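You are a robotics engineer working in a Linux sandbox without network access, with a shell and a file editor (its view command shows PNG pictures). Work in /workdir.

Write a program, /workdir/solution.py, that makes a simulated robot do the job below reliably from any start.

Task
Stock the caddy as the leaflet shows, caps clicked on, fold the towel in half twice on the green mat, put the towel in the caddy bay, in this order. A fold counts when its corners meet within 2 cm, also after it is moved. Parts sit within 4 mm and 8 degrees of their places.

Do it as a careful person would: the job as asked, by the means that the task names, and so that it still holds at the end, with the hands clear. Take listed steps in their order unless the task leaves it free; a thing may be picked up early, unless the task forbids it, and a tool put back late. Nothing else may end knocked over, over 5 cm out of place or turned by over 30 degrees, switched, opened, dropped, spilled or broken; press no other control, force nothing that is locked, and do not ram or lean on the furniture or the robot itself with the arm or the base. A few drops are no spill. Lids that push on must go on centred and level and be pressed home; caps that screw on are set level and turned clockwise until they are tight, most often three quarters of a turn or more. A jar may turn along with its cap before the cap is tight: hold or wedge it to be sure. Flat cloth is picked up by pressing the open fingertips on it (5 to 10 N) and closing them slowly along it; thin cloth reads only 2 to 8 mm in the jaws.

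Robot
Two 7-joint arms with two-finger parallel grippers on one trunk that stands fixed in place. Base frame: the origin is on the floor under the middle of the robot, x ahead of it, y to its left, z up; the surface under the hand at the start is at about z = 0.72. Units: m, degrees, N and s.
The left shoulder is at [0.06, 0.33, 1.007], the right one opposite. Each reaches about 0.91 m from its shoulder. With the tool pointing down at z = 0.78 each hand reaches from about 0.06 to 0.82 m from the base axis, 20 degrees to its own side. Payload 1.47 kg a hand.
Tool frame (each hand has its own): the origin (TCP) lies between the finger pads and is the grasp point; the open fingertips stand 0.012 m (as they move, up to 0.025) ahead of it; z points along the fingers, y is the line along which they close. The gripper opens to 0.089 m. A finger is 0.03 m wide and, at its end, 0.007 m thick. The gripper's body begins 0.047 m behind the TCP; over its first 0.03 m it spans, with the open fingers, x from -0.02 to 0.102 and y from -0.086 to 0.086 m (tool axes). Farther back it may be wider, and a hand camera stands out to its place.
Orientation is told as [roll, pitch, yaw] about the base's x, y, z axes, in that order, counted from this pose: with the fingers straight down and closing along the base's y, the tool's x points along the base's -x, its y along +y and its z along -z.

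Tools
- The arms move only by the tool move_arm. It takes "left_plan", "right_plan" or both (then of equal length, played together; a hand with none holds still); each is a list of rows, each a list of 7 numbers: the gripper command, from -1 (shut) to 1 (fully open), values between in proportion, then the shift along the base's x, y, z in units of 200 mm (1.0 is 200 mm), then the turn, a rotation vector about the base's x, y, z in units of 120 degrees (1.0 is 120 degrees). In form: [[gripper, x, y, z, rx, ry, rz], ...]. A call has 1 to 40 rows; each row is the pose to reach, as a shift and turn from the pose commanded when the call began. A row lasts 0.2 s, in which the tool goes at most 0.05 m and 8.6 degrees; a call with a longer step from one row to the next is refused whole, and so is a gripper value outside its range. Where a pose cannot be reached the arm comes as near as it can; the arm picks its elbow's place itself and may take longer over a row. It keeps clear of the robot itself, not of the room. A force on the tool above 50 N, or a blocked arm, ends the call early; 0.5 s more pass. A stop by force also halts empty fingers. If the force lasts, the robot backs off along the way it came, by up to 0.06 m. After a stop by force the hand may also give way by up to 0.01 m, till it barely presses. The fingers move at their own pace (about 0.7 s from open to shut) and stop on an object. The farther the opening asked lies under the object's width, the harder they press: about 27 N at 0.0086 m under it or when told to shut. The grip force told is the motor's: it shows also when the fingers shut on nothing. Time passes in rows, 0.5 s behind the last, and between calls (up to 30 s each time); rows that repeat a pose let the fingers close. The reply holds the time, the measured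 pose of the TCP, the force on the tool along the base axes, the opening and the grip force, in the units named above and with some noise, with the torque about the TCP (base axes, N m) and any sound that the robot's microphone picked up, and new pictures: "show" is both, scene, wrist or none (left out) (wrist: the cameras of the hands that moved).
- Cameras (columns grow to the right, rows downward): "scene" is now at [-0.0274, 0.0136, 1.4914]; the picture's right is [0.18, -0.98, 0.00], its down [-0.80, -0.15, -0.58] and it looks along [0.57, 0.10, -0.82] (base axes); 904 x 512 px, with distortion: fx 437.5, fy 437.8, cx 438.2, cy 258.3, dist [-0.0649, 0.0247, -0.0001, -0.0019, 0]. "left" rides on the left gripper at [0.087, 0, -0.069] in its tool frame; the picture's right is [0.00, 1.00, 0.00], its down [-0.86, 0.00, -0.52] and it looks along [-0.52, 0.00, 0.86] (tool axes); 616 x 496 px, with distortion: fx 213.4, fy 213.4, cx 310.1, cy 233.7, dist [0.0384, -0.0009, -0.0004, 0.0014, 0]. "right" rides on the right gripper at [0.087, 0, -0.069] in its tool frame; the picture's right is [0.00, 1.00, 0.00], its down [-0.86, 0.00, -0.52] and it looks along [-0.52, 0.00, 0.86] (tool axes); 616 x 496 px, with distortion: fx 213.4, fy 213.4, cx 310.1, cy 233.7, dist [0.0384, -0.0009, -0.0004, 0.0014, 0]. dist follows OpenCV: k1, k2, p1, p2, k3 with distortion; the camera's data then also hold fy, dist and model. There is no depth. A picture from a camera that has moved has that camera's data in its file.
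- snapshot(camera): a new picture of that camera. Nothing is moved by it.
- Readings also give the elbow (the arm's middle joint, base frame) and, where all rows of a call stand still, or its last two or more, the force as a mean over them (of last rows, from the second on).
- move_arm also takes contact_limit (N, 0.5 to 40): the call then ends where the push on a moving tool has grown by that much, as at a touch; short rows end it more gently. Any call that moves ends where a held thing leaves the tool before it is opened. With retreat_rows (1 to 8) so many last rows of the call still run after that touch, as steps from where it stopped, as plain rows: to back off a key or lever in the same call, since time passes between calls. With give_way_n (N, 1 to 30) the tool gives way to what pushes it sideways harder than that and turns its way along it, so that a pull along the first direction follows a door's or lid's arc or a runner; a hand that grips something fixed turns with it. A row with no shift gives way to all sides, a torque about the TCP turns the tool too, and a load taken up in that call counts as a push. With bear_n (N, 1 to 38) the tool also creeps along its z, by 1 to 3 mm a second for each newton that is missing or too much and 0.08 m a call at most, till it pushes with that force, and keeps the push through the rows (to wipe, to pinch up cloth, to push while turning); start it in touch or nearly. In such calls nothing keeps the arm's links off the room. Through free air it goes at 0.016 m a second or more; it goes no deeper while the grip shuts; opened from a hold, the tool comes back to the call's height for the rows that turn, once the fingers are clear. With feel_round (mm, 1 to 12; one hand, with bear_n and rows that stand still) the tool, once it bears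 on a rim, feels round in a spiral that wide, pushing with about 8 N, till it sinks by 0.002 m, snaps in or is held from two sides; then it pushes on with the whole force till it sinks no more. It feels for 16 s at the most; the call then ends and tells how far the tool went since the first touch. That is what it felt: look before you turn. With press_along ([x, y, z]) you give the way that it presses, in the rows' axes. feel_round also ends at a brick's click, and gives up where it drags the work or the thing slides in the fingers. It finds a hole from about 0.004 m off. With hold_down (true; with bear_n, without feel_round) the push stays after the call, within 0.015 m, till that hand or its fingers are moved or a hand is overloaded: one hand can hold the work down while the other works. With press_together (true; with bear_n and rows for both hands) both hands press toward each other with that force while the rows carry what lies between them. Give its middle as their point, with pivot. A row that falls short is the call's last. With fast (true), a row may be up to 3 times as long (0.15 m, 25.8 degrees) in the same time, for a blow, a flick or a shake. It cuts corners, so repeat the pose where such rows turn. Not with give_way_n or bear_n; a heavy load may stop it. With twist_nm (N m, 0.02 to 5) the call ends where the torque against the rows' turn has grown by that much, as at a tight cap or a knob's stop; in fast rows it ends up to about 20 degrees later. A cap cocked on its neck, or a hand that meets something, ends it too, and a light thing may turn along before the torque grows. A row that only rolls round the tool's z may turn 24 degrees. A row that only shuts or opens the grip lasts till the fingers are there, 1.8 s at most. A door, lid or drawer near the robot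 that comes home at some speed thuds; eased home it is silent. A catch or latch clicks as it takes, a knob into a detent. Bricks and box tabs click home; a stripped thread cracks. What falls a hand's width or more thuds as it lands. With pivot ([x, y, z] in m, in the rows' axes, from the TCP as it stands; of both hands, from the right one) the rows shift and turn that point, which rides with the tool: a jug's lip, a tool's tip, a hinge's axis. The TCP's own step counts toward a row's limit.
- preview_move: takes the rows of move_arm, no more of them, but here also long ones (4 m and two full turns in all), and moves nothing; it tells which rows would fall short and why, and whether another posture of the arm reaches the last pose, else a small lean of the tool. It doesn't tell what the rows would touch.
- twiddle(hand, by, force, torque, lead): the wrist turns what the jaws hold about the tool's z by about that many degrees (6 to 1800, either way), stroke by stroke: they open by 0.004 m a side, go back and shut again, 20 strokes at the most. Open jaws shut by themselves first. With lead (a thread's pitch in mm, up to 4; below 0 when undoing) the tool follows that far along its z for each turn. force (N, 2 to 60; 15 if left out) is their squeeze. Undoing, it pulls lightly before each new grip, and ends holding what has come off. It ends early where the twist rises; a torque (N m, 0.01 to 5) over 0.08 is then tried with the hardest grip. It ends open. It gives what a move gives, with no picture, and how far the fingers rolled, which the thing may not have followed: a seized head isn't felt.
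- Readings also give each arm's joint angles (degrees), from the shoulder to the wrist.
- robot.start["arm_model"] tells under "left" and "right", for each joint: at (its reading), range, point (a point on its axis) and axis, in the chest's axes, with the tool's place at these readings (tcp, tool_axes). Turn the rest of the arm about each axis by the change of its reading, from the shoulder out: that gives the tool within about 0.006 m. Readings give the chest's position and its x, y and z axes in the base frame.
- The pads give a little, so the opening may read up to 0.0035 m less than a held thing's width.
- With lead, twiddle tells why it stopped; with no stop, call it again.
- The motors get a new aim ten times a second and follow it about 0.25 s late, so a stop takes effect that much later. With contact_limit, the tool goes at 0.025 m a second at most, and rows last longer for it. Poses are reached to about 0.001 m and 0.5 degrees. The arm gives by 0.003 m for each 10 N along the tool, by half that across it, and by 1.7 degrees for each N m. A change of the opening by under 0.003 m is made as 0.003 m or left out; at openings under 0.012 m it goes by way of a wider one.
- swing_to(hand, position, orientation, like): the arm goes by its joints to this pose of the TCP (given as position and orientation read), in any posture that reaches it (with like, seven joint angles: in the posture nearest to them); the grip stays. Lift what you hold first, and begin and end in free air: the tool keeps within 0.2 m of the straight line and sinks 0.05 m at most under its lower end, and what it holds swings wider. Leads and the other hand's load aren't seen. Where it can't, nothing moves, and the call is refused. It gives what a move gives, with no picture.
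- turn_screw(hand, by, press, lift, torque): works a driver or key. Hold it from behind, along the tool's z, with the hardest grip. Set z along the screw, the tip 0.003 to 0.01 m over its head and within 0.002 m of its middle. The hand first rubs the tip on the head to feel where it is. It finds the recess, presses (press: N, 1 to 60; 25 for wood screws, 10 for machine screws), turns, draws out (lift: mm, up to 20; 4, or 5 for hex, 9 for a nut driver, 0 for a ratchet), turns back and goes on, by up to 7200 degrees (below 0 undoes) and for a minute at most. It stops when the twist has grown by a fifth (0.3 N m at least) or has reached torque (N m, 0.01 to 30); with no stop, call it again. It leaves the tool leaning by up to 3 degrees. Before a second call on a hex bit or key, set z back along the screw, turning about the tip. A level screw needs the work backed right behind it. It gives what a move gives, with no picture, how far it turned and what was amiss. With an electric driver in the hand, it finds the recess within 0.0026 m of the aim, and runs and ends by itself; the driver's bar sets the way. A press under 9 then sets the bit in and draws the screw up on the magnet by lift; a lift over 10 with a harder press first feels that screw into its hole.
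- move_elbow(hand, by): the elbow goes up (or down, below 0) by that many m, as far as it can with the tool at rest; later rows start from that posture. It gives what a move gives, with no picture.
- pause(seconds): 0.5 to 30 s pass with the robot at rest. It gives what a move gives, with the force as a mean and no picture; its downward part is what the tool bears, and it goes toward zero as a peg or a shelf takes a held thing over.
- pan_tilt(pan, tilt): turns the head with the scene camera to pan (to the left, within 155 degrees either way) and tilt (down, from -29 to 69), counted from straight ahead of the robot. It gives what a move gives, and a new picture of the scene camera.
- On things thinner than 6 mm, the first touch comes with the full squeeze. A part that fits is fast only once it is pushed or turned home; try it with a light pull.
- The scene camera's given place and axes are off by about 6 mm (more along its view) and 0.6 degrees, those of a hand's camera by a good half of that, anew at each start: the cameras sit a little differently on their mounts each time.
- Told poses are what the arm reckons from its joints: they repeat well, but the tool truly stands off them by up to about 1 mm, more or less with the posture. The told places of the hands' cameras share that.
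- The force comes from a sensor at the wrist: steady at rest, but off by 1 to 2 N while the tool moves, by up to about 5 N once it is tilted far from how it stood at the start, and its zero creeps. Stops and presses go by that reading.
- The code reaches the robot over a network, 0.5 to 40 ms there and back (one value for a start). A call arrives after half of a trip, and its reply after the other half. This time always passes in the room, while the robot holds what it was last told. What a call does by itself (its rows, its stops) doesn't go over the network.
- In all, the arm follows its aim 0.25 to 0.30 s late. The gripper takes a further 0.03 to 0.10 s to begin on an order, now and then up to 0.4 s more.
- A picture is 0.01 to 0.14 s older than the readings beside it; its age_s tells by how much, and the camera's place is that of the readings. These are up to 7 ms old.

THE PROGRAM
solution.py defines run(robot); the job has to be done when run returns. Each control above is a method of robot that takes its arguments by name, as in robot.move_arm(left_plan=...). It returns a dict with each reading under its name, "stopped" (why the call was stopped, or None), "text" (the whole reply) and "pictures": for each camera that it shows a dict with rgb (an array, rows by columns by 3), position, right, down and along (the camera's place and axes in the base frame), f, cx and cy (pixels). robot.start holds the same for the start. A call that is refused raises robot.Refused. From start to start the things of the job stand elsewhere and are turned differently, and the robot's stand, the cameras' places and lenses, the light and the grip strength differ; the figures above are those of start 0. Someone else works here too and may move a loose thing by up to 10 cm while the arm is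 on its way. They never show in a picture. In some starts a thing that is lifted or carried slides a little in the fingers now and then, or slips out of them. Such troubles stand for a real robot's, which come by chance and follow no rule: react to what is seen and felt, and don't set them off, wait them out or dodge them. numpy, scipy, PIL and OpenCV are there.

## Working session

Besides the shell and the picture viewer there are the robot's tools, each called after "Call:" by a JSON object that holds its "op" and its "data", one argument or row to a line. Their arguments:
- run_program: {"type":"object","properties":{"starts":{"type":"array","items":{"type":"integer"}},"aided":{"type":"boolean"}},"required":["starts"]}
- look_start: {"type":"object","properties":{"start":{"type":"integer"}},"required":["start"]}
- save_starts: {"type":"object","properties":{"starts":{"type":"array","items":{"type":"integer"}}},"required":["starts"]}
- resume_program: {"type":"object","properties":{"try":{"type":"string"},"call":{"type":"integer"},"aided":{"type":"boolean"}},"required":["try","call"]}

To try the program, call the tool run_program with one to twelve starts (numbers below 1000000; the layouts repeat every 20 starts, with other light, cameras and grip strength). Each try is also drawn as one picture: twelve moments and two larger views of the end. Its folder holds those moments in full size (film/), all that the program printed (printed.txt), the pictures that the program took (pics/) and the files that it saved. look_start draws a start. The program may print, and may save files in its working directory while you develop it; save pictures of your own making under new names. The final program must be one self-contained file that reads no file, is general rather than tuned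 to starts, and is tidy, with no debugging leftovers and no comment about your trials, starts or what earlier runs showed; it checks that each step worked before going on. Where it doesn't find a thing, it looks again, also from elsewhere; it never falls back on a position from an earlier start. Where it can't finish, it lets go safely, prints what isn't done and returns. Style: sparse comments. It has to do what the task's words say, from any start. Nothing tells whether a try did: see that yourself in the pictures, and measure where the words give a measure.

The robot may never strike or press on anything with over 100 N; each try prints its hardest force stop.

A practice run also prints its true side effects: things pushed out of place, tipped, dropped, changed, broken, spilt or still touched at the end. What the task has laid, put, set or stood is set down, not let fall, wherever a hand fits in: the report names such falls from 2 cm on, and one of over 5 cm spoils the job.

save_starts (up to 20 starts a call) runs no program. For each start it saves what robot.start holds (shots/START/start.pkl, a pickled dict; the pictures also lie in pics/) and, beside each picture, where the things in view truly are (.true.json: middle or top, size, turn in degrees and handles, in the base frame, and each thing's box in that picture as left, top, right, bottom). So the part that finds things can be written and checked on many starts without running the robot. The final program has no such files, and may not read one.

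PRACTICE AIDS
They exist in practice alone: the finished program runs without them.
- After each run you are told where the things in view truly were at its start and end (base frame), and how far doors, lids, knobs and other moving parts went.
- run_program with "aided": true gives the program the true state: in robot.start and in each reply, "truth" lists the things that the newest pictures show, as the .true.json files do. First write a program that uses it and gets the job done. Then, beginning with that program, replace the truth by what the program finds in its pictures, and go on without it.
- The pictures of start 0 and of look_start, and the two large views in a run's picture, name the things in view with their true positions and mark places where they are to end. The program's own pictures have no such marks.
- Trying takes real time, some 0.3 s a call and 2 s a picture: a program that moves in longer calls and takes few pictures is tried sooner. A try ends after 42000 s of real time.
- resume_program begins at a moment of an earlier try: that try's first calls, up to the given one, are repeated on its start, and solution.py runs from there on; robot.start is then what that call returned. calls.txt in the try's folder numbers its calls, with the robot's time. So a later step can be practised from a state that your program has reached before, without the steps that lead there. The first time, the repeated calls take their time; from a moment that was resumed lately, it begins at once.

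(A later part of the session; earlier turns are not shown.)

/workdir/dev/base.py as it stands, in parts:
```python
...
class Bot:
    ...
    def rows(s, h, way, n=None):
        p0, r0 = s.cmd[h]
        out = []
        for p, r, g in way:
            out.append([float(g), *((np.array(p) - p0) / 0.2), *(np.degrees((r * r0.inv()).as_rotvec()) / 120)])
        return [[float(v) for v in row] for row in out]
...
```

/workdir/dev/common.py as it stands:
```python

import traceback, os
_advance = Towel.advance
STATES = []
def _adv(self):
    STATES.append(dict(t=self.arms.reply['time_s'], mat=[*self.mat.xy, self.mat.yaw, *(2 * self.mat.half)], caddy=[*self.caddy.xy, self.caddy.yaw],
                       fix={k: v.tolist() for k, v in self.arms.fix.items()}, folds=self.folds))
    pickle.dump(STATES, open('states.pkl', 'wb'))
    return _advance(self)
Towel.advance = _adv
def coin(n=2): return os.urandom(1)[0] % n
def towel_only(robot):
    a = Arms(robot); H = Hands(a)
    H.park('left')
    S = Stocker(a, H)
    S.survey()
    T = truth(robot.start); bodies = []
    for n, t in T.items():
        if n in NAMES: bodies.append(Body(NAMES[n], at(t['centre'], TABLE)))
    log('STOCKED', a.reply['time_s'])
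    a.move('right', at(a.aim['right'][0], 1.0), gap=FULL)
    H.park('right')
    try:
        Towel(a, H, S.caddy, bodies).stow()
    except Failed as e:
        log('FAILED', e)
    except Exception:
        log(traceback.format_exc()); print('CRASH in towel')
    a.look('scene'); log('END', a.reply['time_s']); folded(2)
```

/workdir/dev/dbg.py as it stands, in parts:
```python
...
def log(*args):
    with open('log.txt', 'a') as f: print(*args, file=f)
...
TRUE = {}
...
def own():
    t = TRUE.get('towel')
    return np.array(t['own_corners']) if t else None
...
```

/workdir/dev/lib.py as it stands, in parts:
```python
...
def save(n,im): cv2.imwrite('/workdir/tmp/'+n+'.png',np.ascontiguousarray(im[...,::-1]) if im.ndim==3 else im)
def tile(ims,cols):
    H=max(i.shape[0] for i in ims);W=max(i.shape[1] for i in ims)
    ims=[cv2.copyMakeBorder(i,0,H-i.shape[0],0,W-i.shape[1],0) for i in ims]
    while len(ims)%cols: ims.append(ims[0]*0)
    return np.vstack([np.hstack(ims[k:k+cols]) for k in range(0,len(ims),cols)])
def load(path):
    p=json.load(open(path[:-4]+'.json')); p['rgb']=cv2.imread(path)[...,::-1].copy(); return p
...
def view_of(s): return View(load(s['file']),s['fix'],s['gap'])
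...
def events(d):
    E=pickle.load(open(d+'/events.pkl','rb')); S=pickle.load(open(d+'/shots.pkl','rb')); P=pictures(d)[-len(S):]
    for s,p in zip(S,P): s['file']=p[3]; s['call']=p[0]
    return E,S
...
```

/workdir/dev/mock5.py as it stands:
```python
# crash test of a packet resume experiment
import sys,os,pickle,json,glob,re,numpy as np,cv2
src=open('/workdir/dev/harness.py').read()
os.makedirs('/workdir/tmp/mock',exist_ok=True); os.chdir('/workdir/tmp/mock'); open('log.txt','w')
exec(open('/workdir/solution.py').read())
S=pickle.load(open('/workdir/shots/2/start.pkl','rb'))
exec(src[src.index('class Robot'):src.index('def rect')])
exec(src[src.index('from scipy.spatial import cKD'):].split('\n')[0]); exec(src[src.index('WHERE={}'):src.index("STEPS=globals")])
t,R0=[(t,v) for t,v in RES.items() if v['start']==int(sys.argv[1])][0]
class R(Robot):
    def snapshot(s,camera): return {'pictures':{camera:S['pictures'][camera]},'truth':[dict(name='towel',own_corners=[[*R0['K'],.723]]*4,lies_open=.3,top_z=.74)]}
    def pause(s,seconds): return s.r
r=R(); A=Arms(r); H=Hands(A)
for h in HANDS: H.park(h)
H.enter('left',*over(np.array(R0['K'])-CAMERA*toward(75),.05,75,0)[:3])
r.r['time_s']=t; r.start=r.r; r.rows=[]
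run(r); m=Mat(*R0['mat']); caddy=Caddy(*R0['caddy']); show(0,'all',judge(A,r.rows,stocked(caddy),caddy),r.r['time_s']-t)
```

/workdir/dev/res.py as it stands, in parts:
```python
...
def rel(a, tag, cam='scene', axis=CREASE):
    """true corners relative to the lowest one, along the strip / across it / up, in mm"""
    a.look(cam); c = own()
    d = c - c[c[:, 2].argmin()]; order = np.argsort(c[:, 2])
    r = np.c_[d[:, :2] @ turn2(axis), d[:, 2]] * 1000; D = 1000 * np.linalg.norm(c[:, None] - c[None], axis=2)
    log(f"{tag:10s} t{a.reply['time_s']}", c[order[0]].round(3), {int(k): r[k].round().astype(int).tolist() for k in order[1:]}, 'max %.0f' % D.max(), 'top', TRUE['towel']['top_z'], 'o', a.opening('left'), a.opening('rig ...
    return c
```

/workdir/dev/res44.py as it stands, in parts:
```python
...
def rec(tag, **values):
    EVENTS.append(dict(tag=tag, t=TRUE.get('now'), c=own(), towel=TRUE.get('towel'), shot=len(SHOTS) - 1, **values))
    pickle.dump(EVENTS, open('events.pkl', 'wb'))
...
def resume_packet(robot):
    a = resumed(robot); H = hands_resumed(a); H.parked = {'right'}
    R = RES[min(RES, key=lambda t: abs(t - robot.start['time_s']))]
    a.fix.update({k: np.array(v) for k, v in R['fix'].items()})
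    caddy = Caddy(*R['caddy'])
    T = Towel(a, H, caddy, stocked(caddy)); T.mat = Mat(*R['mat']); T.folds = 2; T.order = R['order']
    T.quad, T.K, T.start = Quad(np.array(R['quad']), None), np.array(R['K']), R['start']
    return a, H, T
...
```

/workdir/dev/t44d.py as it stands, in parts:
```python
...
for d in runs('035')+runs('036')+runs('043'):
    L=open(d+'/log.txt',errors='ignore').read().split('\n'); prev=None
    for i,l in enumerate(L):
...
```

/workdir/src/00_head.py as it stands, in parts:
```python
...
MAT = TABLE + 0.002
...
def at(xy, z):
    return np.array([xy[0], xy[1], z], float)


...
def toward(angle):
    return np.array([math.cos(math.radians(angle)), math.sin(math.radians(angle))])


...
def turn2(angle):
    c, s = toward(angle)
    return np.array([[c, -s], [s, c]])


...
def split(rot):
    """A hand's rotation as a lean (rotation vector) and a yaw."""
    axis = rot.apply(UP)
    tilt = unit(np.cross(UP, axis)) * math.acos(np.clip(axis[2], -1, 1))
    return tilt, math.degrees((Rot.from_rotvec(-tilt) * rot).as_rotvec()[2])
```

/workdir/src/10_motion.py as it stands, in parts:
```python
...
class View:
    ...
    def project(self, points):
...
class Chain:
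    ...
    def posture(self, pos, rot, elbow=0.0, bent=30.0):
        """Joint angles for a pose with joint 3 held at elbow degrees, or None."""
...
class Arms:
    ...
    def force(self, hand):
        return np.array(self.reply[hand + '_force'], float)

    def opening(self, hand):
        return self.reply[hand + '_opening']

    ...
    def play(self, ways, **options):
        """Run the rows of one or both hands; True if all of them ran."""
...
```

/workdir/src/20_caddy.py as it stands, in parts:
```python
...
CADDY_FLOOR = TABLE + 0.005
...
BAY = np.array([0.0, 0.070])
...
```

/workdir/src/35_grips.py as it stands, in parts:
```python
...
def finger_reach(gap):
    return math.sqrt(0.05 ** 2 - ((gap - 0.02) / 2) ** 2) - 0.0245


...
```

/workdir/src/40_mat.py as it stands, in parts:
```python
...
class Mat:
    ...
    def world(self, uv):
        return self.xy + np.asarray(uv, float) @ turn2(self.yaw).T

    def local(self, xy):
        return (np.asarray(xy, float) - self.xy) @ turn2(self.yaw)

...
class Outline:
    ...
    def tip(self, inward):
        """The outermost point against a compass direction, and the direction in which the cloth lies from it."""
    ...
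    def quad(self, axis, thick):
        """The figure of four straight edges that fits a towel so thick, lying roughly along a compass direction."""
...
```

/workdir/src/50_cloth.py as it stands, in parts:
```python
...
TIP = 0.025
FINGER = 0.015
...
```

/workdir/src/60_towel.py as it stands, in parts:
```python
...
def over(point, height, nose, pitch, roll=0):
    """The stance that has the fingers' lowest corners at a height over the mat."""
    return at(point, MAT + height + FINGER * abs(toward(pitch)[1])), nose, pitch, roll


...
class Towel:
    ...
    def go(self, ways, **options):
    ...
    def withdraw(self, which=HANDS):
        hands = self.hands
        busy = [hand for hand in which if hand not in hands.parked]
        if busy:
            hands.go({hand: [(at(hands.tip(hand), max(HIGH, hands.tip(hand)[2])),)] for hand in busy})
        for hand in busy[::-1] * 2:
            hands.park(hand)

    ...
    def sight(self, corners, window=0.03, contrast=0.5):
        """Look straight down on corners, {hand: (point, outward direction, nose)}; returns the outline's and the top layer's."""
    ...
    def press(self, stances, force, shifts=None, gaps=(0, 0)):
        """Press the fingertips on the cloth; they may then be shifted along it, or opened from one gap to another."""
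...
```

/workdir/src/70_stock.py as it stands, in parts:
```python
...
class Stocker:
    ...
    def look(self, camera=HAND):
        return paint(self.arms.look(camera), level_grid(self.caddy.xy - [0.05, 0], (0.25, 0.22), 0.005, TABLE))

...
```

```bash
cd /workdir; cat > dev/e52.py <<'E'

BRINK, OVERHANG = 0.0085, 0.042
def say(T, tag, cam='left', **more):
    a = T.arms
    for one in cam.split(','): a.look(one)
    rec(tag, tip=T.hands.tip('left'), **more)
    c = own()[T.order]; d = c - c[0]; A = turn2(getattr(T, 'diag', 70))
    mm = lambda v: (1000 * np.array(v)).round().astype(int).tolist()
    print(f"{tag:8s} t{a.reply['time_s']:.0f} max {1000 * spatial.distance.pdist(c).max():.0f}", 'd', mm(d[1:, :2] @ A), 'z', mm(c[:, 2] - MAT), 'over', mm(T.mat.local(c[:, :2])[:, 1] - T.mat.half[1] - BRINK) if getattr(T, 'diag', 70) == 70 else '',
          'o', a.opening('left'), 'g', a.reply['left_grip_force'], 'F', a.force('left').round(1).tolist(), 'open', TRUE['towel']['lies_open'], more or '')

def push_out(self, quad, corner):
    axis, wide = toward(quad.axis), 0.08
    need = (self.mat.half[1] + BRINK + OVERHANG - self.mat.local(corner)[1]) / toward(quad.axis - self.mat.yaw)[1]
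    start = quad.back.mean(0) - (FINGER + 0.012) * axis
    floor = finger_reach(wide) - TIP
    self.go({'left': [over(start, 0.06, quad.axis - 180, 0), over(start, 0.03, quad.axis - 180, 0)]}, gap=wide)
    self.go({'left': [(at(start, MAT + floor + 0.008),)]}, step=0.015)
    self.go({'left': [(at(start, MAT + floor - 0.004),)]}, step=0.002, contact_limit=2)
    z = self.hands.tip('left')[2] + 0.0003
    say(self, 'touch', z=round(1000 * float(z - MAT - floor), 1), need=round(float(need), 3))
    self.go({'left': [(at(start + (0.012 + need / 2) * axis, z),)]}, step=0.006)
    say(self, 'half', 'scene,left')
    self.go({'left': [(at(start + (0.012 + need) * axis, z),)]}, step=0.006)
    say(self, 'pushed', 'scene,left')
    self.go({'left': [(at(start + need * axis, z + up),) for up in (0.003, 0.07)]}, step=0.02)
    return corner + need * axis

def clamp(self, corner, diag):
    mat, out = self.mat, toward(self.mat.yaw + 90)
    brink = mat.world([mat.local(corner)[0] - 0.006, mat.half[1] + BRINK + 0.004])
    nose, pitch = diag - 90, mat.yaw + 90 - diag
    self.go({'left': [(at(brink + 0.02 * out, MAT + 0.11), nose, pitch, -20), (at(brink + 0.08 * out, MAT + 0.07), nose, pitch, -85), (at(brink + 0.08 * out, MAT + 0.002),)]}, gap=0.075)
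    say(self, 'outside')
    self.go({'left': [(at(brink, MAT + 0.002),)]}, step=0.012)
    say(self, 'round')
    self.arms.play({'left': [(*self.arms.aim['left'], gap) for gap in (*np.linspace(0.075, 0.015, 7), 0)]})
    say(self, 'shut')
    self.holding = {'left'}
    self.go({'left': [(at(brink + s * toward(diag), MAT + up), nose, pitch, roll) for s, up, roll in ((0, 0.02, -72), (-0.005, 0.045, -55), (-0.03, 0.1, -25))]}, step=0.02)
    say(self, 'lifting', 'scene,left')
    self.go({'left': [(at(brink + s * toward(diag), MAT + up), nose, pitch, roll) for s, up, roll in ((-0.08, 0.18, -5), (-0.12, 0.28, 0))]}, step=0.025)
    say(self, 'hanging', 'scene,left')
    return pitch

def lay_in(self, pitch):
    lay = self.diag = (self.caddy.yaw + 90) % 180 - 90 + 140
    bay, way, nose = self.caddy.world(BAY), toward(lay), lay - 270
    st = lambda s, h, roll: (at(bay + s * way, CADDY_FLOOR + h), nose, pitch, roll)
    self.go({'left': [st(-0.115, 0.28, 0)]}, step=0.03)
    say(self, 'overbay', 'scene,left')
    self.go({'left': [st(*v) for v in ((-0.12, 0.225, 0), (-0.11, 0.2, 0), (-0.05, 0.15, 5), (0, 0.1, 12))]}, step=0.015)
    say(self, 'laying', 'scene,left')
    self.go({'left': [st(*v) for v in ((0.05, 0.052, 20), (0.075, 0.03, 25), (0.083, 0.018, 25))]}, step=0.012)
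    say(self, 'laid', 'scene,left')
    self.holding = set()
    self.arms.play({'left': [(*self.arms.aim['left'], 0.02)]})
    self.go({'left': [st(*v) for v in ((0.095, 0.03, 15), (0.105, 0.05, 15), (0.105, 0.09, 0))]}, step=0.012)
    say(self, 'released')
    self.press({'left': over(bay + 0.092 * way, 0.007, nose, 0)}, 8)
    say(self, 'patted')
    self.sight({'left': (bay + 0.117 * way, lay, nose)})
    self.withdraw()
    say(self, 'end', 'scene')

@guarded
def run(robot):
    a, H, T = resume_packet(robot)
    say(T, 'start')
    K = push_out(T, T.quad, T.K)
    (K,), (top,) = T.sight({'left': (K, T.quad.axis - 45, 0)})
    say(T, 'sighted', seen=round(1000 * float(T.mat.local(K)[1] - T.mat.half[1] - BRINK)))
    lay_in(T, clamp(T, K, T.quad.axis - 50))
E
cat dev/mks.sh; dev/mks.sh dev/res44.py dev/e52.py; sed -i 's/^run(r); m=Mat/towel_in=lambda v,c,*a,**k: type("O",(),dict(corner=lambda s,o,w:c))(); top_corner=lambda v,c,*a:c\nrun(r); m=Mat/' dev/mock5.py; for s in 268 277 260 264; do python3 dev/mock5.py $s | tail -1; done
```

```text
#!/bin/bash
cd /workdir; cat src/[0-8]*.py dev/dbg.py dev/common.py "$@" > solution.py; python3 -c "import ast;ast.parse(open('solution.py').read())"; python3 -m pyflakes solution.py 2>/dev/null | grep undefined; wc -l solution.py
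2247 solution.py
 0 all     t 53 hand  402 arm  523 part   57 caddy    7 j7 150 j4  53 ik   0 j6  81 tiltl  85 tiltr   0 caddy@l[1,-29,2]
 0 all     t 54 hand  301 arm  468 part   59 caddy    5 j7 136 j4  28 ik   4 j6  64 tiltl  85 tiltr   0 caddy@l[2,-29,2] ik@l[16, -39, 23]
 0 all     t 53 hand  504 arm  523 part   56 caddy    6 j7 167 j4  34 ik   0 j6  87 tiltl  85 tiltr   0 caddy@l[2,-27,2]
 0 all     t 52 hand  472 arm  523 part   56 caddy    9 j7 148 j4  38 ik   0 j6  84 tiltl  85 tiltr   0 caddy@l[4,-28,2]
```

```bash
cd /workdir; cat >> dev/mock5.py <<'E'
if len(sys.argv)>2:
    for st in r.rows[::int(sys.argv[2])]:
        pos,rot,g=st['left']; j=A.chain['left'].posture(pos,rot,0,bent=10); print((pos*100).round().astype(int).tolist(), None if j is None else j.round().astype(int).tolist(), end=' ')
E
python3 dev/mock5.py 260 6 | tail -1
```

```text
[49, 43, 80] [-13, 12, 0, 134, 0, 34, 54] [51, 35, 80] [-3, 12, 0, 132, 0, 36, -32] [52, 33, 74] [0, 22, 0, 131, 0, 27, -61] [51, 35, 73] [-3, 22, 0, 134, 0, 25, -64] [48, 40, 73] [-10, 19, 0, 138, 0, 23, -71] [46, 43, 80] [-14, 7, 0, 140, 0, 34, -68] [43, 59, 83] [-42, 11, 0, 128, 24, 46, -72] [46, 66, 73] [-61, 83, 0, 44, 47, 115, -57] [47, 59, 73] [-54, 92, 0, 34, 47, 127, -55] [46, 58, 78] [-50, 48, 0, 88, 36, 92, -75] [42, 47, 99] [-30, -26, 0, 143, 22, 53, -63] [56, 24, 103] [3, -2, 0, 113, 22, 62, -77] [72, -3, 103] [23, 42, 0, 57, 25, 59, -111] [69, 0, 91] [21, 50, 0, 57, 23, 70, -116] [61, 7, 81] [19, 33, 0, 102, 41, 43, -145] [56, 10, 79] [17, 29, 0, 112, 40, 41, -147] [57, 9, 78] [25, 32, 0, 106, 0, 42, -105] [57, 9, 76] [25, 34, 0, 106, 0, 40, -105] [61, 17, 83] [16, 28, 0, 103, 0, 49, -114] 
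```

```bash
cd /workdir; python3 - <<'E'
s=open('dev/e52.py').read()
s=s.replace("% 180 - 90 + 140","% 180 - 90 - 130").replace("lay - 270","lay + 90")
s=s.replace("(0.05, 0.052, 20), (0.075, 0.03, 25), (0.083, 0.018, 25)","(0.05, 0.052, 20), (0.075, 0.03, 20), (0.083, 0.02, 20)")
s=s.replace("((0.095, 0.03, 15), (0.105, 0.05, 15), (0.105, 0.09, 0))","((0.092, 0.034, 15), (0.1, 0.06, 15), (0.1, 0.1, 15))")
s=s.replace("self.press({'left': over(bay + 0.092 * way, 0.007, nose, 0)}, 8)","self.go({'left': [over(bay + 0.06 * way, 0.1, 90, 0)]}, gap=0)\n    self.press({'left': over(bay + 0.095 * way, 0.007, 90, 0)}, 8)")
s=s.replace("    self.sight({'left': (bay + 0.117 * way, lay, nose)})\n","")
open('dev/e52.py','w').write(s)
E
dev/mks.sh dev/res44.py dev/e52.py; for s in 268 277 260 264; do python3 dev/mock5.py $s | tail -1; done
```

```text
2247 solution.py
 0 all     t 54 hand  283 arm  431 part    9 caddy    6 j7 134 j4  53 ik   0 j6  81 tiltl  85 tiltr   0 part@l[1,-42,6] caddy@l[2,-41,3]
 0 all     t 55 hand  214 arm  381 part   13 caddy    8 j7 141 j4  48 ik   0 j6  64 tiltl  85 tiltr   0 part@l[2,-42,6] caddy@l[2,-41,1]
 0 all     t 54 hand  389 arm  498 part   10 caddy    7 j7 126 j4  34 ik   0 j6  87 tiltl  85 tiltr   0 part@l[1,-40,6] caddy@l[2,-39,3]
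 0 all     t 54 hand  376 arm  494 part    9 caddy    5 j7 127 j4  38 ik   0 j6  84 tiltl  85 tiltr   0 part@l[4,-41,6] caddy@l[5,-40,3]
```

Call:
{"op": "resume_program", "data": {
  "try": "044_start268",
  "call": 366,
  "aided": true
}}

```text
start 268: the program ran to its end; ended at 704 s after 48 calls; force stops 0; side effects: none; picture: runs/052_start268/film.png
truly, at the start (base frame, m): cleaning caddy middle [0.638, -0.165, 0.738], turned -88.0 degrees; air duster can middle [0.377, 0.002, 0.8], turned 124.0 degrees; wipes pot middle [0.443, -0.32, 0.761], turned -26.0 degrees; blue spray bottle middle [0.433, -0.203, 0.772], turned 13.0 degrees; green spray bottle middle [0.388, -0.142, 0.772], turned -102.0 degrees; swab tube middle [0.328, -0.196, 0.759], turned 0.0 degrees; keyboard brush middle [0.343, -0.383, 0.76], turned -32.0 degrees; label remover bottle middle [0.464, -0.116, 0.757], turned -108.0 degrees; blue spray cap middle [0.468, -0.065, 0.733], turned -107.0 degrees; green spray cap middle [0.326, -0.141, 0.733], turned -110.0 degrees; red spray cap middle [0.469, 0.011, 0.733], turned -165.0 degrees; teal pot lid middle [0.35, -0.312, 0.728], turned -27.0 degrees; towel middle [0.502, 0.231, 0.74], its own corners [[0.535, 0.274, 0.723], [0.56, 0.139, 0.723], [0.549, 0.127, 0.723], [0.354, 0.28, 0.723]], 31% lying open; green mat top [0.56, 0.25, 0.722], turned -90.0 degrees; caddy bay top [0.635, -0.095, 0.725], turned -88.0 degrees
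truly, at the end (base frame, m): cleaning caddy middle [0.638, -0.165, 0.738], turned -88.0 degrees; air duster can middle [0.713, -0.23, 0.805], turned 125.0 degrees; wipes pot middle [0.715, -0.3, 0.766], turned -26.0 degrees; blue spray bottle middle [0.641, -0.233, 0.777], turned 13.0 degrees; green spray bottle middle [0.644, -0.303, 0.777], turned -102.0 degrees; swab tube middle [0.57, -0.224, 0.764], turned 1.0 degrees; keyboard brush middle [0.572, -0.27, 0.765], turned -29.0 degrees; label remover bottle middle [0.574, -0.316, 0.762], turned -108.0 degrees; blue spray cap middle [0.641, -0.233, 0.821], turned -151.0 degrees; green spray cap middle [0.644, -0.303, 0.821], turned -154.0 degrees; red spray cap middle [0.713, -0.23, 0.878], turned -167.0 degrees; teal pot lid middle [0.715, -0.3, 0.804], turned -27.0 degrees; towel middle [0.632, -0.098, 0.734], its own corners [[0.563, -0.184, 0.729], [0.575, -0.179, 0.736], [0.569, -0.177, 0.736], [0.561, -0.182, 0.735]], 24% lying open; green mat top [0.56, 0.25, 0.722], turned -90.0 degrees; caddy bay top [0.635, -0.095, 0.725], turned -88.0 degrees
start    t638 max 14 d [[-1, 5], [3, 6], [0, 3]] z [1, 2, 6, 15] over [-39, -38, -34, -38] o 0.03 g 0.1 F [-0.4, 0.4, -0.2] open 0.26 
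touch    t645 max 14 d [[-1, 5], [3, 6], [0, 3]] z [1, 2, 6, 15] over [-39, -38, -34, -38] o 0.0796 g 0.1 F [-0.3, 0.3, 0.3] open 0.26 {'z': 0.4, 'need': 0.088}
half     t648 max 15 d [[2, 7], [6, 10], [3, 6]] z [1, 1, 6, 14] over [-24, -20, -15, -19] o 0.0796 g 0.0 F [-0.3, -0.3, -0.1] open 0.24 
pushed   t650 max 18 d [[1, 8], [7, 11], [5, 8]] z [-4, -4, 2, 11] over [13, 17, 23, 20] o 0.0796 g 0.0 F [-0.4, -0.4, -0.3] open 0.24 
sighted  t654 max 17 d [[2, 8], [7, 11], [5, 7]] z [-3, -3, 2, 12] over [13, 18, 23, 20] o 0.0296 g 0.0 F [-0.3, -0.1, -0.2] open 0.26 {'seen': 22}
outside  t658 max 17 d [[2, 8], [7, 11], [5, 7]] z [-3, -3, 2, 12] over [13, 18, 23, 20] o 0.0752 g 0.1 F [1.4, -3.0, -0.3] open 0.26 
round    t660 max 17 d [[2, 8], [7, 11], [5, 7]] z [-3, -3, 2, 12] over [13, 18, 23, 20] o 0.0752 g 0.0 F [1.4, -3.0, -0.3] open 0.26 
shut     t668 max 13 d [[3, 7], [8, 9], [6, 7]] z [2, 2, 4, 5] over [13, 18, 24, 21] o 0.0051 g 2.7 F [1.4, -3.1, 0.0] open 0.26 
lifting  t670 max 12 d [[-1, 7], [2, 9], [-1, 7]] z [111, 112, 118, 116] over [-21, -19, -16, -19] o 0.004 g 24.9 F [1.0, -1.8, -1.2] open 0.2 
hanging  t673 max 10 d [[-1, 7], [-1, 9], [-3, 8]] z [293, 293, 298, 296] over [-112, -110, -110, -112] o 0.004 g 25.0 F [0.4, -0.7, -0.8] open 0.07 
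overbay  t677 max 11 d [[0, -8], [0, -10], [1, -8]] z [297, 296, 302, 300] over  o 0.004 g 25.1 F [0.6, -0.9, -0.6] open 0.07 
laying   t681 max 11 d [[0, -8], [2, -10], [2, -8]] z [117, 116, 122, 119] over  o 0.004 g 24.9 F [0.6, -0.9, -0.4] open 0.18 
laid     t685 max 11 d [[0, -9], [3, -10], [3, -9]] z [36, 35, 40, 37] over  o 0.004 g 25.2 F [0.2, -0.6, 0.2] open 0.23 
released t688 max 16 d [[2, -7], [11, -9], [12, -7]] z [15, 15, 13, 7] over  o 0.0199 g 0.1 F [0.2, -0.8, -0.1] open 0.25 
patted   t698 max 15 d [[2, -6], [11, -9], [11, -6]] z [14, 14, 13, 7] over  o 0.0 g 20.3 F [-0.3, -0.4, -0.2] open 0.24 
end      t704 max 15 d [[2, -6], [11, -9], [11, -6]] z [14, 14, 13, 7] over  o 0.0 g 19.7 F [-0.4, 0.0, 0.2] open 0.24
```

```bash
cd /workdir/dev
python3 - <<'E'
exec(open('lib.py').read())
d='/workdir/runs/052_start268'
E,S=events(d)
print(open(d+'/log.txt').read()[-600:])
ims=[]
for e in E:
    if e['tag'] in('touch','pushed','round','shut','hanging','laid','released','patted'):
        s=S[e['shot']]; im=cv2.resize(load(s['file'])['rgb'],None,fx=.55,fy=.55); cv2.putText(im,e['tag'],(3,14),0,.5,(255,255,255),1); ims.append(im)
top=tile(ims,4); ims=[]
for e in E:
    if e['tag'] in('half','pushed','lifting','hanging','overbay','laying','laid','end'):
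        s=S[e['shot']-(e['tag']!='end')]; v=view_of(s); c=v.project(np.array(s['truth']['towel']['centre'])).astype(int)
        im=cv2.resize(cv2.getRectSubPix(v.rgb,(226,182),(float(c[0]),float(c[1]))),(339,273)); cv2.putText(im,e['tag'],(3,14),0,.5,(255,255,255),1); ims.append(im)
save('a',tile([top,tile(ims,4)],1))
E
```

```text
   press 696.6 {'left': (np.float64(-0.1), [-1.4, 1.0, 7.6])}
```

View /workdir/tmp/a.png

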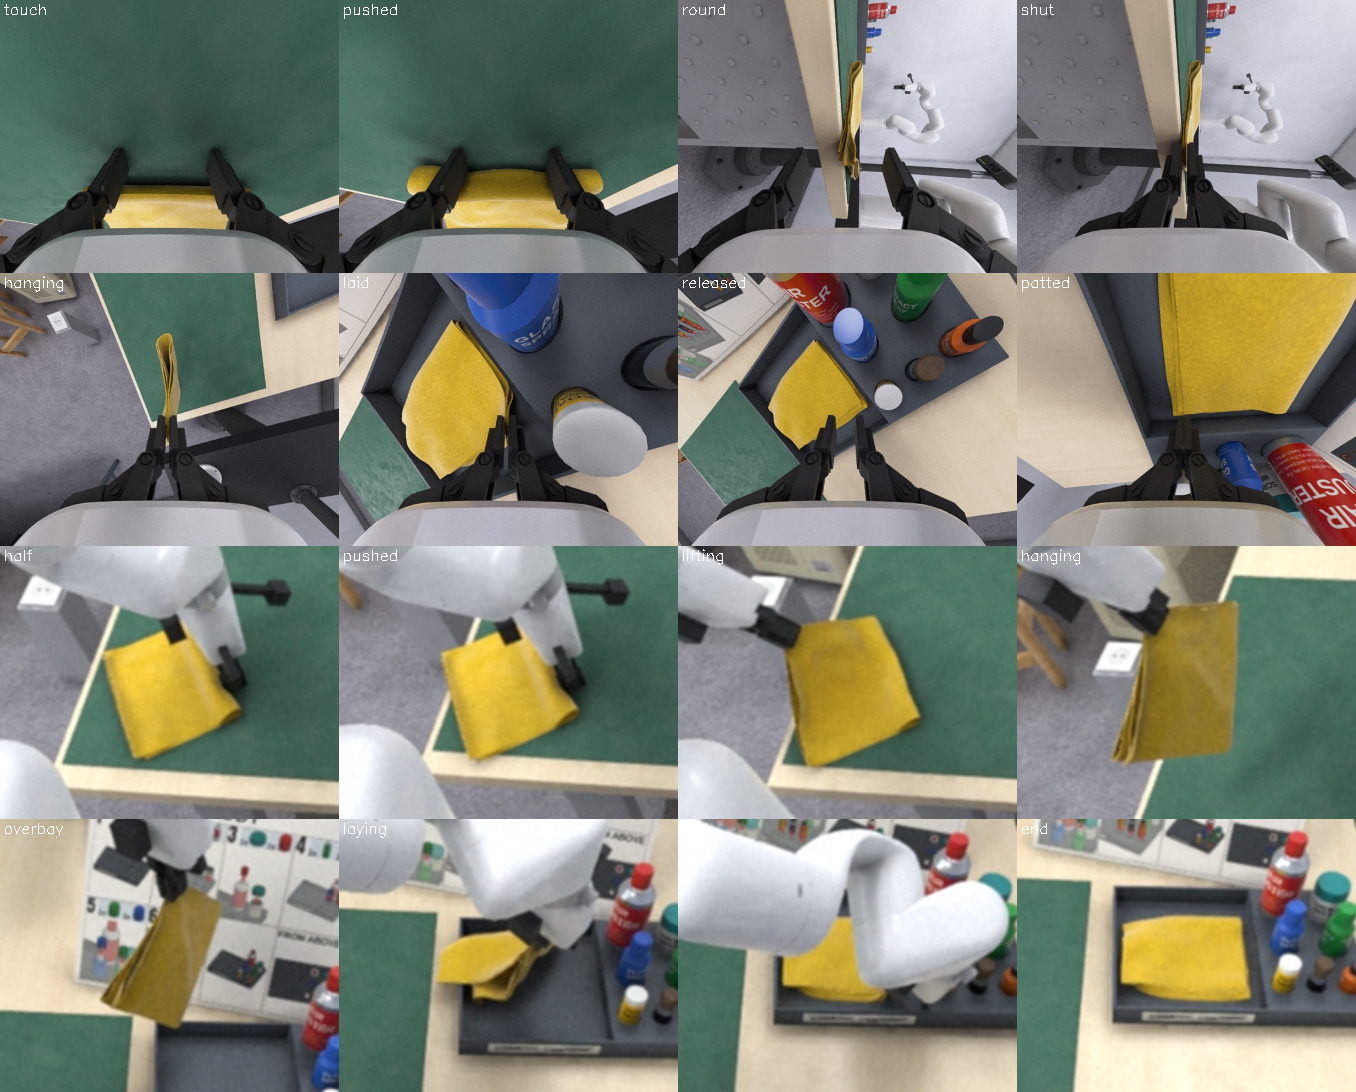

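```bash
cd /workdir/runs; for d in 050_* 051_*; do grep -hE "SQUARE|PLY before" $d/log.txt | head -3 | sed "s/^ */${d:9} /; s/, /,/g" | cut -c1-170; done
```

```text
280 SQUARE 683.7 plies [[-5,1],[-2,4],[-16,-3]] z [1,3,17,9] max 18 seen top [-18,-3] corner [0,-3] lowest [-1,-2]
280 SQUARE 693.5 plies [[0,1],[7,6],[-2,-2]] z [1,3,17,12] max 18 seen top [-4,-3] corner [9,-3] lowest [-1,-2]
280 SQUARE 738.7 plies [[-1,-2],[12,0],[2,-10]] z [1,2,6,5] max 14 seen top [2,-11] corner [12,-11] lowest [8,-12]
282 SQUARE 628.1 plies [[-6,3],[-27,2],[-168,112]] z [1,3,23,9] max 202 seen top [1,-3] corner [1,-3] lowest [1,-1]
283 SQUARE 582.6 plies [[-3,-2],[5,4],[-8,-2]] z [1,2,9,12] max 14 seen top [-7,0] corner [4,-3] lowest [-2,-2]
284 SQUARE 980.7 plies [[0,-11],[17,-7],[-9,-11]] z [6,1,1,11] max 28 seen top [-12,-6] corner [17,-13] lowest [13,-11]
284 SQUARE 990.4 plies [[6,-9],[16,-6],[14,-10]] z [9,1,1,22] max 22 seen top [18,-8] corner [18,-13] lowest [12,-11]
284 SQUARE 1000.0 plies [[1,-7],[11,-11],[4,-14]] z [10,1,2,21] max 21 seen top [3,-13] corner [14,-13] lowest [13,-10]
285 SQUARE 595.4 plies [[-3,-8],[4,-4],[-2,-10]] z [1,1,4,5] max 11 seen top [-2,-11] corner [4,-11] lowest [2,-10]
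287 SQUARE 832.1 plies [[6,2],[4,0],[-7,-2]] z [1,1,12,16] max 20 seen top [-9,-3] corner [6,-3] lowest [6,0]
287 SQUARE 841.7 plies [[6,2],[11,3],[4,3]] z [1,1,13,18] max 18 seen top [2,4] corner [10,0] lowest [6,0]
287 SQUARE 887.1 plies [[9,-2],[15,-6],[9,-9]] z [1,1,12,15] max 20 seen top [7,-11] corner [15,-11] lowest [26,-9]
288 SQUARE 565.8 plies [[3,3],[24,-1],[21,1]] z [1,2,14,10] max 27 seen top [23,-3] corner [31,-3] lowest [2,-4]
288 SQUARE 575.3 plies [[1,2],[7,-5],[-9,-4]] z [1,2,18,8] max 19 seen top [-16,-7] corner [14,-7] lowest [1,-3]
288 SQUARE 584.8 plies [[1,3],[19,0],[5,-3]] z [1,2,15,11] max 23 seen top [1,-3] corner [26,-3] lowest [1,-3]
290 SQUARE 625.8 plies [[-3,2],[11,1],[-1,-2]] z [1,3,12,13] max 17 seen top [1,0] corner [11,0] lowest [3,-1]
291 SQUARE 601.4 plies [[-2,0],[15,3],[9,1]] z [1,3,5,12] max 17 seen top [8,1] corner [17,-1] lowest [-1,-2]
291 SQUARE 611.3 plies [[-2,0],[9,1],[-6,-8]] z [1,3,11,7] max 17 seen top [-7,-10] corner [13,-10] lowest [-1,-2]
291 SQUARE 620.9 plies [[-2,0],[9,1],[-4,-5]] z [1,3,10,11] max 14 seen top [-8,-6] corner [12,-6] lowest [-1,-2]
297 SQUARE 735.1 plies [[0,1],[21,3],[20,2]] z [1,3,2,14] max 24 seen top [14,1] corner [22,-2] lowest [0,-2]
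297 SQUARE 744.5 plies [[0,1],[18,3],[1,-10]] z [1,3,6,5] max 21 seen top [-2,-10] corner [19,-10] lowest [0,-2]
297 SQUARE 754.0 plies [[0,1],[19,3],[1,-7]] z [1,3,6,6] max 21 seen top [-2,-7] corner [19,-7] lowest [0,-2]
303 PLY before    a [-22,-25,0,-22] b [2,-3,-6,-6] z [1,3,1,18] max 28 top 24 {'corner': [0,0],'top': [-36,0]}
303 SQUARE 935.6 plies [[-2,-2],[19,1],[-1,-4]] z [1,2,1,7] max 21 seen top [-11,-4] corner [18,-4] lowest 
303 PLY before    a [-23,-26,-5,-24] b [-20,-17,-10,1] z [2,2,1,6] max 22 top 25 {'corner': [0,0],'top': [-26,0]}
305 PLY before    a [-30,-34,-10,-4] b [-16,2,-12,-13] z [1,1,1,23] max 40 top 24 {'corner': [0,0],'top': [0,-14]}
305 SQUARE 630.1 plies [[-11,-18],[16,-5],[30,-4]] z [1,1,1,10] max 45 seen top [34,-5] corner [34,-5] lowest 
305 PLY before    a [-23,-24,-14,0] b [-22,1,-18,-10] z [1,1,1,14] max 29 top 24 {'corner': [0,0],'top': [0,-5]}
306 PLY before    a [-2,-10,1,-162] b [-6,0,-19,-117] z [1,2,15,5] max 195 top 41 {'corner': [0,0],'top': [-6,-8]}
312 PLY before    a [0,0,-1,-6] b [-11,-13,-2,-1] z [1,4,12,15] max 18 top 19 {'corner': [0,0],'top': [-9,0]}
312 SQUARE 651.0 plies [[2,0],[6,-9],[4,-9]] z [1,2,12,14] max 16 seen top [2,-12] corner [8,-12] lowest 
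312 PLY before    a [-14,-18,1,-3] b [-18,-12,-7,-2] z [1,8,13,19] max 26 top 24 {'corner': [0,0],'top': [0,0]}
314 PLY before    a [-1,0,-3,-12] b [0,-3,-4,0] z [1,2,17,19] max 21 top 19 {'corner': [0,0],'top': [-7,0]}
314 SQUARE 947.6 plies [[5,-1],[4,-1],[-4,-2]] z [2,4,16,19] max 18 seen top [1,-4] corner [7,-4] lowest 
314 PLY before    a [-15,-11,0,-9] b [-24,-12,-10,1] z [1,2,1,1] max 26 top 32 {'corner': [0,0],'top': [-6,-1]}
315 PLY before    a [-17,-14,2,-17] b [-1,-4,-8,1] z [1,2,6,17] max 24 top 20 {'corner': [0,0],'top': [-13,0]}
315 SQUARE 714.7 plies [[6,1],[23,4],[6,-4]] z [1,2,1,11] max 23 seen top [8,-4] corner [23,-4] lowest 
315 PLY before    a [-14,-12,1,-1] b [-7,-6,-8,-2] z [1,2,1,8] max 16 top 26 {'corner': [0,0],'top': [0,0]}
319 PLY before    a [-7,-6,0,-5] b [-3,-4,-1,-1] z [1,2,15,14] max 15 top 19 {'corner': [0,0],'top': [-9,0]}
319 SQUARE 657.3 plies [[1,-2],[2,-5],[-2,-9]] z [1,2,12,11] max 14 seen top [-5,-10] corner [3,-10] lowest 
319 PLY before    a [-18,-22,0,-5] b [-11,-9,-14,-2] z [1,4,4,3] max 22 top 21 {'corner': [0,0],'top': [0,0]}
```

```bash
cd /workdir/runs; for s in 300 306 311 313 316; do echo == $s; grep -hE "STOCKED|STEP|MISSED|tail|span|seam|apex|true \[|sides|!!|EVEN" 051_start$s/log.txt | sed -E 's/quad \[\[.*\]\] //; s/true \[\[.*\]\] //; s/ +/ /g; s/true corner/c/; s/np.float64//g' | cut -c1-110 | tr '\n' ';' | cut -c1-2300; echo; done
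```

```text
== 300
STOCKED 293.7;STEP 321.4 folds 0; open 0.25 top 0.792 DIST [49, 107, 142, 154, 173, 177]; sides [0.179 0.136 0.169 0.191] skew 0.061 gaps [0.021 0.008 0.003 0.012] filled 0.955; !! 332.3 ['stopped in row 6 (left hand): the held thing left the tool; the commanded pose is now the measured; tail 0.401 34 c 1 at 4 z 0.727; !! 361.5 ['stopped in row 1 (left hand): the held thing left the tool; the commanded pose is now the measured; tail 0.408 36 c 3 at 2 z 0.724; !! 400.9 ['stopped in row 2 (right hand): the held thing left the tool; the commanded pose is now the measure; span 0.45 [0.0029, 0.0096]; seams {'left': 10, 'right': 29} right ['c 2 at 2 z 0.723', 'true corner 0 at 2 z 0.724']; !! 475.6 ['stopped in row 7 (right hand): the held thing left the tool; the commanded pose is now the measure;MISSED 475.6 the towel slipped out;STEP 495.8 folds 0; open 0.17 top 0.776 DIST [23, 50, 91, 94, 108, 116]; sides [0.135 0.143 0.162 0.144] skew 0.012 gaps [0.022 0.013 0.021 0.024] filled 0.899; tail 0.16 39 c 1 at 43 z 0.729; !! 536.6 ['stopped in row 1 (left hand): the held thing left the tool; the commanded pose is now the measured; tail 0.274 42 c 2 at 11 z 0.746; tail 0.292 20 c 0 at 14 z 0.732; !! 606.2 ['stopped in row 12 (left hand): the held thing left the tool; the commanded pose is now the measure;MISSED 606.2 the towel slipped out;STEP 613.3 folds 0; open 0.33 top 0.76 DIST [62, 129, 191, 228, 286, 414]; sides [0.3 0.156 0.325 0.106] skew 0.121 gaps [0.009 0.015 0.038 0.023] filled 0.923; tail 0.399 51 c 2 at 12 z 0.733; tail 0.429 31 c 0 at 6 z 0.729; !! 693.3 ['stopped in row 4 (right hand): the held thing left the tool; the commanded pose is now the measure; span 0.441 [0.0019, 0.0029]; seams {'left': 70, 'right': 54} left ['c 1 at 7 z 0.735', 'true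 corner 3 at 6 z 0.74']; !! 723.1 ['stopped in row 3 (left hand): the held thing left the tool; the commanded pose is now the measured; span 0.219 [0.0113, 0.0024];STEP 765.4 folds 0; open 0.84 top 0.753 DIST [235, 262, 316, 339, 402, 419]; sides [0.342 0.284 0.348 0.249] skew 0.002 gaps [0.012 0.018 0.014 0.008] filled 0.985; open 0.81 top 0.757 DIST [235, 265, 316, 334, 404, 414];

== 306
STOCKED 281.0;STEP 307.9 folds 0; open 0.29 top 0.779 DIST [73, 103, 147, 149, 215, 223]; sides [0.152 0.163 0.237 0.198] skew 0.045 gaps [0.011 0.004 0.038 0.032] filled 0.929; tail 0.392 33 c 1 at 7 z 0.724; tail 0.401 38 c 3 at 11 z 0.731; span 0.429 [0.0029, 0.0023]; seams {'left': 10, 'right': 11} right ['c 2 at 10 z 0.728', 'true corner 0 at 5 z 0.723']; span 0.228 [0.0029, 0.0023];STEP 449.7 folds 0; open 0.93 top 0.736 DIST [266, 290, 343, 346, 439, 446]; sides [0.346 0.277 0.343 0.281] skew 0.006 gaps [0.011 0.003 0.011 0.004] filled 0.993; span 0.244 [0.0023, 0.0023];STEP 489.2 folds 1; open 0.51 top 0.733 DIST [2, 6, 294, 295, 297, 298]; sides [0.288 0.171 0.298 0.171] skew 0.001 gaps [0.003 0.009 0.005 0.01 ] filled 1.024; EVEN 496.5 seen [5, -3] -4 z [2, 6, 1, 1]; EVEN 507.0 seen [6, 8] -2 z [2, 3, 1, 1];STEP 558.2 folds 2; open 0.27 top 0.763 DIST [11, 19, 26, 191, 191, 195]; sides [0.176 0.177 0.152 0.172] skew 0.027 gaps [0.007 0.034 0.001 0.017] filled 0.979; tail 0.286 15 c 0 at 45 z 0.723; tail 0.33 17 c 2 at 13 z 0.742; tail 0.392 53 c 0 at 31 z 0.729; span 0.437 [0.0023, 0.0031]; seams {'left': 41, 'right': 38} right ['c 1 at 7 z 0.723', 'true corner 3 at 20 z 0.744']; span 0.225 [0.0029, 0.0036];STEP 744.8 folds 0; open 0.77 top 0.749 DIST [232, 272, 289, 327, 350, 439]; sides [0.315 0.212 0.342 0.274] skew 0.026 gaps [0.006 0.002 0.011 0.025] filled 0.996; !! 753.5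 ['stopped in row 3 (left hand): the held thing left the tool; the commanded pose is now the measured; open 0.77 top 0.761 DIST [233, 272, 286, 328, 351, 437];

== 311
 !! 68.8 ['stopped in row 5 (right hand): the held thing left the tool; the commanded pose is now the measured;MISSED the can slipped out; !! 93.7 ['stopped in row 5 (right hand): the held thing left the tool; the commanded pose is now the measured;MISSED the can slipped out;STOCKED 342.4;STEP 373.7 folds 0; open 0.27 top 0.778 DIST [34, 114, 122, 143, 186, 211]; sides [0.228 0.143 0.182 0.205] skew 0.078 gaps [0.017 0.052 0.01 0.042] filled 0.886; tail 0.371 53 c 1 at 4 z 0.723; tail 0.387 60 c 3 at 15 z 0.734; span 0.437 [0.0029, 0.0096]; seams {'left': 8, 'right': 17} right ['c 2 at 3 z 0.723', 'true corner 0 at 4 z 0.723']; span 0.233 [0.0029, 0.0029]; !! 521.8 ['stopped in row 2 (left hand): the held thing left the tool; the commanded pose is now the measured;STEP 536.8 folds 0; open 0.92 top 0.739 DIST [264, 285, 332, 348, 435, 438]; sides [0.353 0.285 0.325 0.295] skew 0.037 gaps [0.006 0.017 0.011 0.017] filled 0.985; span 0.244 [0.0035, 0.0019];STEP 582.9 folds 1; open 0.48 top 0.748 DIST [7, 21, 287, 294, 295, 302]; sides [0.294 0.16 0.3 0.158] skew 0.006 gaps [0.007 0.004 0.012 0.009] filled 1.018; EVEN 591.7 seen [5, -3] -11 z [1, 1, 1, 2]; EVEN 602.5 seen [2, -11] -13 z [2, 3, 1, 3]; EVEN 613.4 seen [5, 9] 2 z [4, 21, 1, 1]; EVEN 624.2 seen [5, 5] 0 z [4, 17, 1, 1];STEP 681.9 folds 2; open 0.26 top 0.756 DIST [5, 16, 16, 18, 26, 29]; sides [0.179 0.164 0.122 0.21 ] skew 0.013 gaps [0.053 0.005 0. 0.006] filled 0.970; sides [0.121 0.217 0.18 0.17 ] skew 0.013 gaps [0.001 0.008 0.054 0.006] filled 0.934; tail 0.212 55 c 1 at 48 z 0.723; tail 0.336 64 c 3 at 10 z 0.733; !! 755.8 ['stopped in row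 3 (left hand): the held thing left the tool; the commanded pose is now the measured; tail 0.386 49 c 1 at 6 z 0.739; span 0.417 [0.0026, 0.0032]; seams {'left': 9, 'right': 12} right ['c 0 at 6 z 0.723', 'true corner 2 at 4 z 0.723']; span 0.208 [0.0026, 0.0032];STEP 859.4 folds 0; open 0.78 top 0.749 DIST [207, 251, 277, 350, 351, 415]; sides [0.321 0.27 0.335 0.241] skew 0.019 gaps [0.012 0.006 0.012 0.016] filled 0.983; open 0.74 top 0.765 DIST [208, 254, 277, 340, 351, 412];

== 313
 !! 67.2 ['right hand out of reach, approached as far as the arm can: row 21 (row 21: the arm is stretched; sh; !! 68.8 ['right hand out of reach, approached as far as the arm can: row 2 (row 2: the arm is stretched; shor; !! 70.5 ['right hand out of reach, approached as far as the arm can: row 3 (row 3: the arm is stretched; shor;STOCKED 329.2;STEP 359.7 folds 0; open 0.3 top 0.777 DIST [76, 103, 140, 169, 191, 222]; sides [0.154 0.185 0.248 0.222] skew 0.097 gaps [0.025 0.002 0.054 0.024] filled 0.888; tail 0.412 37 c 1 at 1 z 0.724; tail 0.413 33 c 3 at 3 z 0.724; span 0.438 [0.0024, 0.0024]; seams {'left': 7, 'right': 10} right ['c 2 at 2 z 0.725', 'true corner 0 at 1 z 0.723']; span 0.224 [0.0024, 0.0024];STEP 511.7 folds 0; open 0.87 top 0.744 DIST [259, 268, 337, 346, 424, 439]; sides [0.358 0.285 0.328 0.247] skew 0.001 gaps [0.007 0.007 0.01 0.002] filled 1.011; tail 0.425 56 c 2 at 4 z 0.723; !! 558.3 ['stopped in row 3 (left hand): the held thing left the tool; the commanded pose is now the measured; tail 0.412 55 c 0 at 5 z 0.736; span 0.453 [0.0016, 0.0035]; seams {'left': 28, 'right': 38} right ['c 1 at 1 z 0.723', 'true corner 3 at 13 z 0.738'];MISSED 611.1 the towel is not where it was;STEP 630.4 folds 0; open 0.21 top 0.772 DIST [8, 78, 84, 126, 130, 134]; sides [0.204 0.142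 0.164 0.153] skew 0.088 gaps [0.032 0.036 0.016 0.002] filled 0.929; tail 0.423 70 c 2 at 1 z 0.727; !! 674.6 ['stopped in row 5 (left hand): the held thing left the tool; the commanded pose is now the measured; tail 0.425 18 c 0 at 8 z 0.732; span 0.435 [0.0027, 0.0024]; seams {'left': 62, 'right': 56} right ['c 1 at 2 z 0.723', 'true corner 3 at 13 z 0.74']; span 0.232 [0.0027, 0.0019];STEP 770.5 folds 0; open 0.5 top 0.748 DIST [53, 270, 276, 289, 327, 445]; sides [0.216 0.209 0.178 0.382] skew 0.008 gaps [0.011 0.023 0.021 0.016] filled 1.058; open 0.49 top 0.76 DIST [53, 268, 276, 287, 327, 442];

== 316
STOCKED 294.6;STEP 323.6 folds 0; open 0.3 top 0.779 DIST [52, 111, 130, 156, 190, 213]; sides [0.156 0.196 0.216 0.196] skew 0.086 gaps [0.02 0.004 0.055 0.008] filled 0.937; tail 0.424 16 c 0 at 9 z 0.733; tail 0.427 67 c 2 at 9 z 0.733; span 0.443 [0.0023, 0.0023]; seams {'left': 11, 'right': 12} right ['c 3 at 5 z 0.723', 'true corner 1 at 11 z 0.729'];MISSED 417.9 the towel is not where it was;STEP 435.3 folds 0; open 0.17 top 0.779 DIST [35, 43, 65, 136, 149, 156]; sides [0.195 0.141 0.164 0.094] skew 0.068 gaps [0.02 0.025 0.022 0.006] filled 0.900; tail 0.34 70 c 2 at 58 z 0.731; tail 0.374 30 c 0 at 12 z 0.738; !! 514.3 ['stopped in row 2 (left hand): the held thing left the tool; the commanded pose is now the measured; tail 0.414 19 c 2 at 8 z 0.731; span 0.432 [0.0028, 0.0032]; seams {'left': 11, 'right': 13} right ['c 3 at 24 z 0.736', 'true corner 1 at 32 z 0.753']; span 0.192 [0.0028, 0.0032];STEP 618.8 folds 0; open 0.45 top 0.746 DIST [84, 222, 247, 282, 321, 432]; sides [0.154 0.205 0.185 0.357] skew 0.020 gaps [0.001 0.031 0.014 0.011] filled 1.052; !! 628.1 ['stopped in row 1 (left hand): the held thing left the tool; the commanded pose is now the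 measured; tail 0.413 49 c 2 at 8 z 0.727; !! 656.9 ['stopped in row 6 (left hand): the held thing left the tool; the commanded pose is now the measured; tail 0.413 9 c 0 at 14 z 0.738; !! 682.8 ['stopped in row 5 (right hand): the held thing left the tool; the commanded pose is now the measure; span 0.432 [0.0032, 0.0032]; seams {'left': 17, 'right': 18} right ['c 1 at 8 z 0.723', 'true corner 3 at 15 z 0.723']; span 0.209 [0.0032, 0.0044];STEP 760.8 folds 0; open 0.44 top 0.75 DIST [47, 240, 255, 274, 294, 416]; sides [0.178 0.197 0.183 0.359] skew 0.017 gaps [0.001 0.026 0.028 0.007] filled 1.018; !! 772.3 ['stopped in row 4 (left hand): the held thing left the tool; the commanded pose is now the measured; open 0.42 top 0.763 DIST [47, 241, 255, 275, 293, 416];
```

```bash
cd /workdir; sed -n 262,295p src/60_towel.py
```

```text
        span = min(span, 0.38)
        self.both([pair(middle, 0.17, line, span, HANGING), pair(end - 0.26 * way, 0.28, DIAGONAL, span, HANGING)])
        span = self.stretch(end - 0.26 * way, 0.28, DIAGONAL, 0.46, HANGING, 3)
        self.both([pair(end - s * way, height, DIAGONAL, span, HANGING) for s, height in
                   ((0.28, 0.24), (0.24, 0.2), (0.14, 0.15), (0.06, 0.09), (0, 0.018))], step=0.03)
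        view = self.arms.look('scene')
        outline = towel_in(view, end - 0.17 * way, 0.13, 0.002)
        tips = {hand: outline.tip(DIAGONAL - 90 + 25 * side) for hand, side in SIDES.items()}
        middle = (tips['left'][0] + tips['right'][0]) / 2 + 0.05 * way
        seams = {hand: seam(view, middle, heading(self.hands.tip(hand)[:2] - tips[hand][0])) for hand in HANDS}
        tip = tips['right' if seams['right'] > 0.9 * seams['left'] else 'left']
        hand = max(HANDS, key=lambda hand: np.linalg.norm(self.hands.tip(hand)[:2] - tip[0]))
        log('  seams', {h: round(1000 * float(v)) for h, v in seams.items()}, hand, [nearest(t[0]) for t in tips.values()])
        self.let_go([hand])
        self.scoop(hand, tip, -30 * SIDES[hand])

    def lay_out(self):
        """Let the towel hang from the ends of a short edge, and lay it out toward the robot."""
        end, way = self.mat.world([-0.165, 0.045]), toward(SPREAD)
        middle, line, span = self.held()
        span = min(span, 0.24)
        self.both([pair(middle + 0.06 * way, 0.17, line, span, AHEAD), pair(end + 0.31 * way, 0.38, SPREAD + 90, span, AHEAD)], step=0.03)
        span = self.stretch(end + 0.31 * way, 0.38, SPREAD + 90, 0.35, AHEAD, 1.5)
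        self.both([pair(end + s * way, height, SPREAD + 90, span, AHEAD) for s, height in
                   ((0.34, 0.34), (0.32, 0.295), (0.24, 0.235), (0.14, 0.155), (0.04, 0.06), (0, 0.01))], step=0.03)
        self.let_go(HANDS, 0.03)
        for inset, gaps in ((0.035, (0.03, 0.07)), (0.008, (0.02, 0.06))):
            self.press(pair(end + inset * 0.707 * way, 0, SPREAD + 90, span - inset * 1.414, UPRIGHT), 5, gaps=gaps)

    # Folding

    def fold_once(self, quad):
        """Pinch the middles of the long edges, so that the halves hang together, and lay them down."""
        seen, _ = self.sight({hand: (corner, quad.axis + 45 * side, quad.axis + 20 * side)
```

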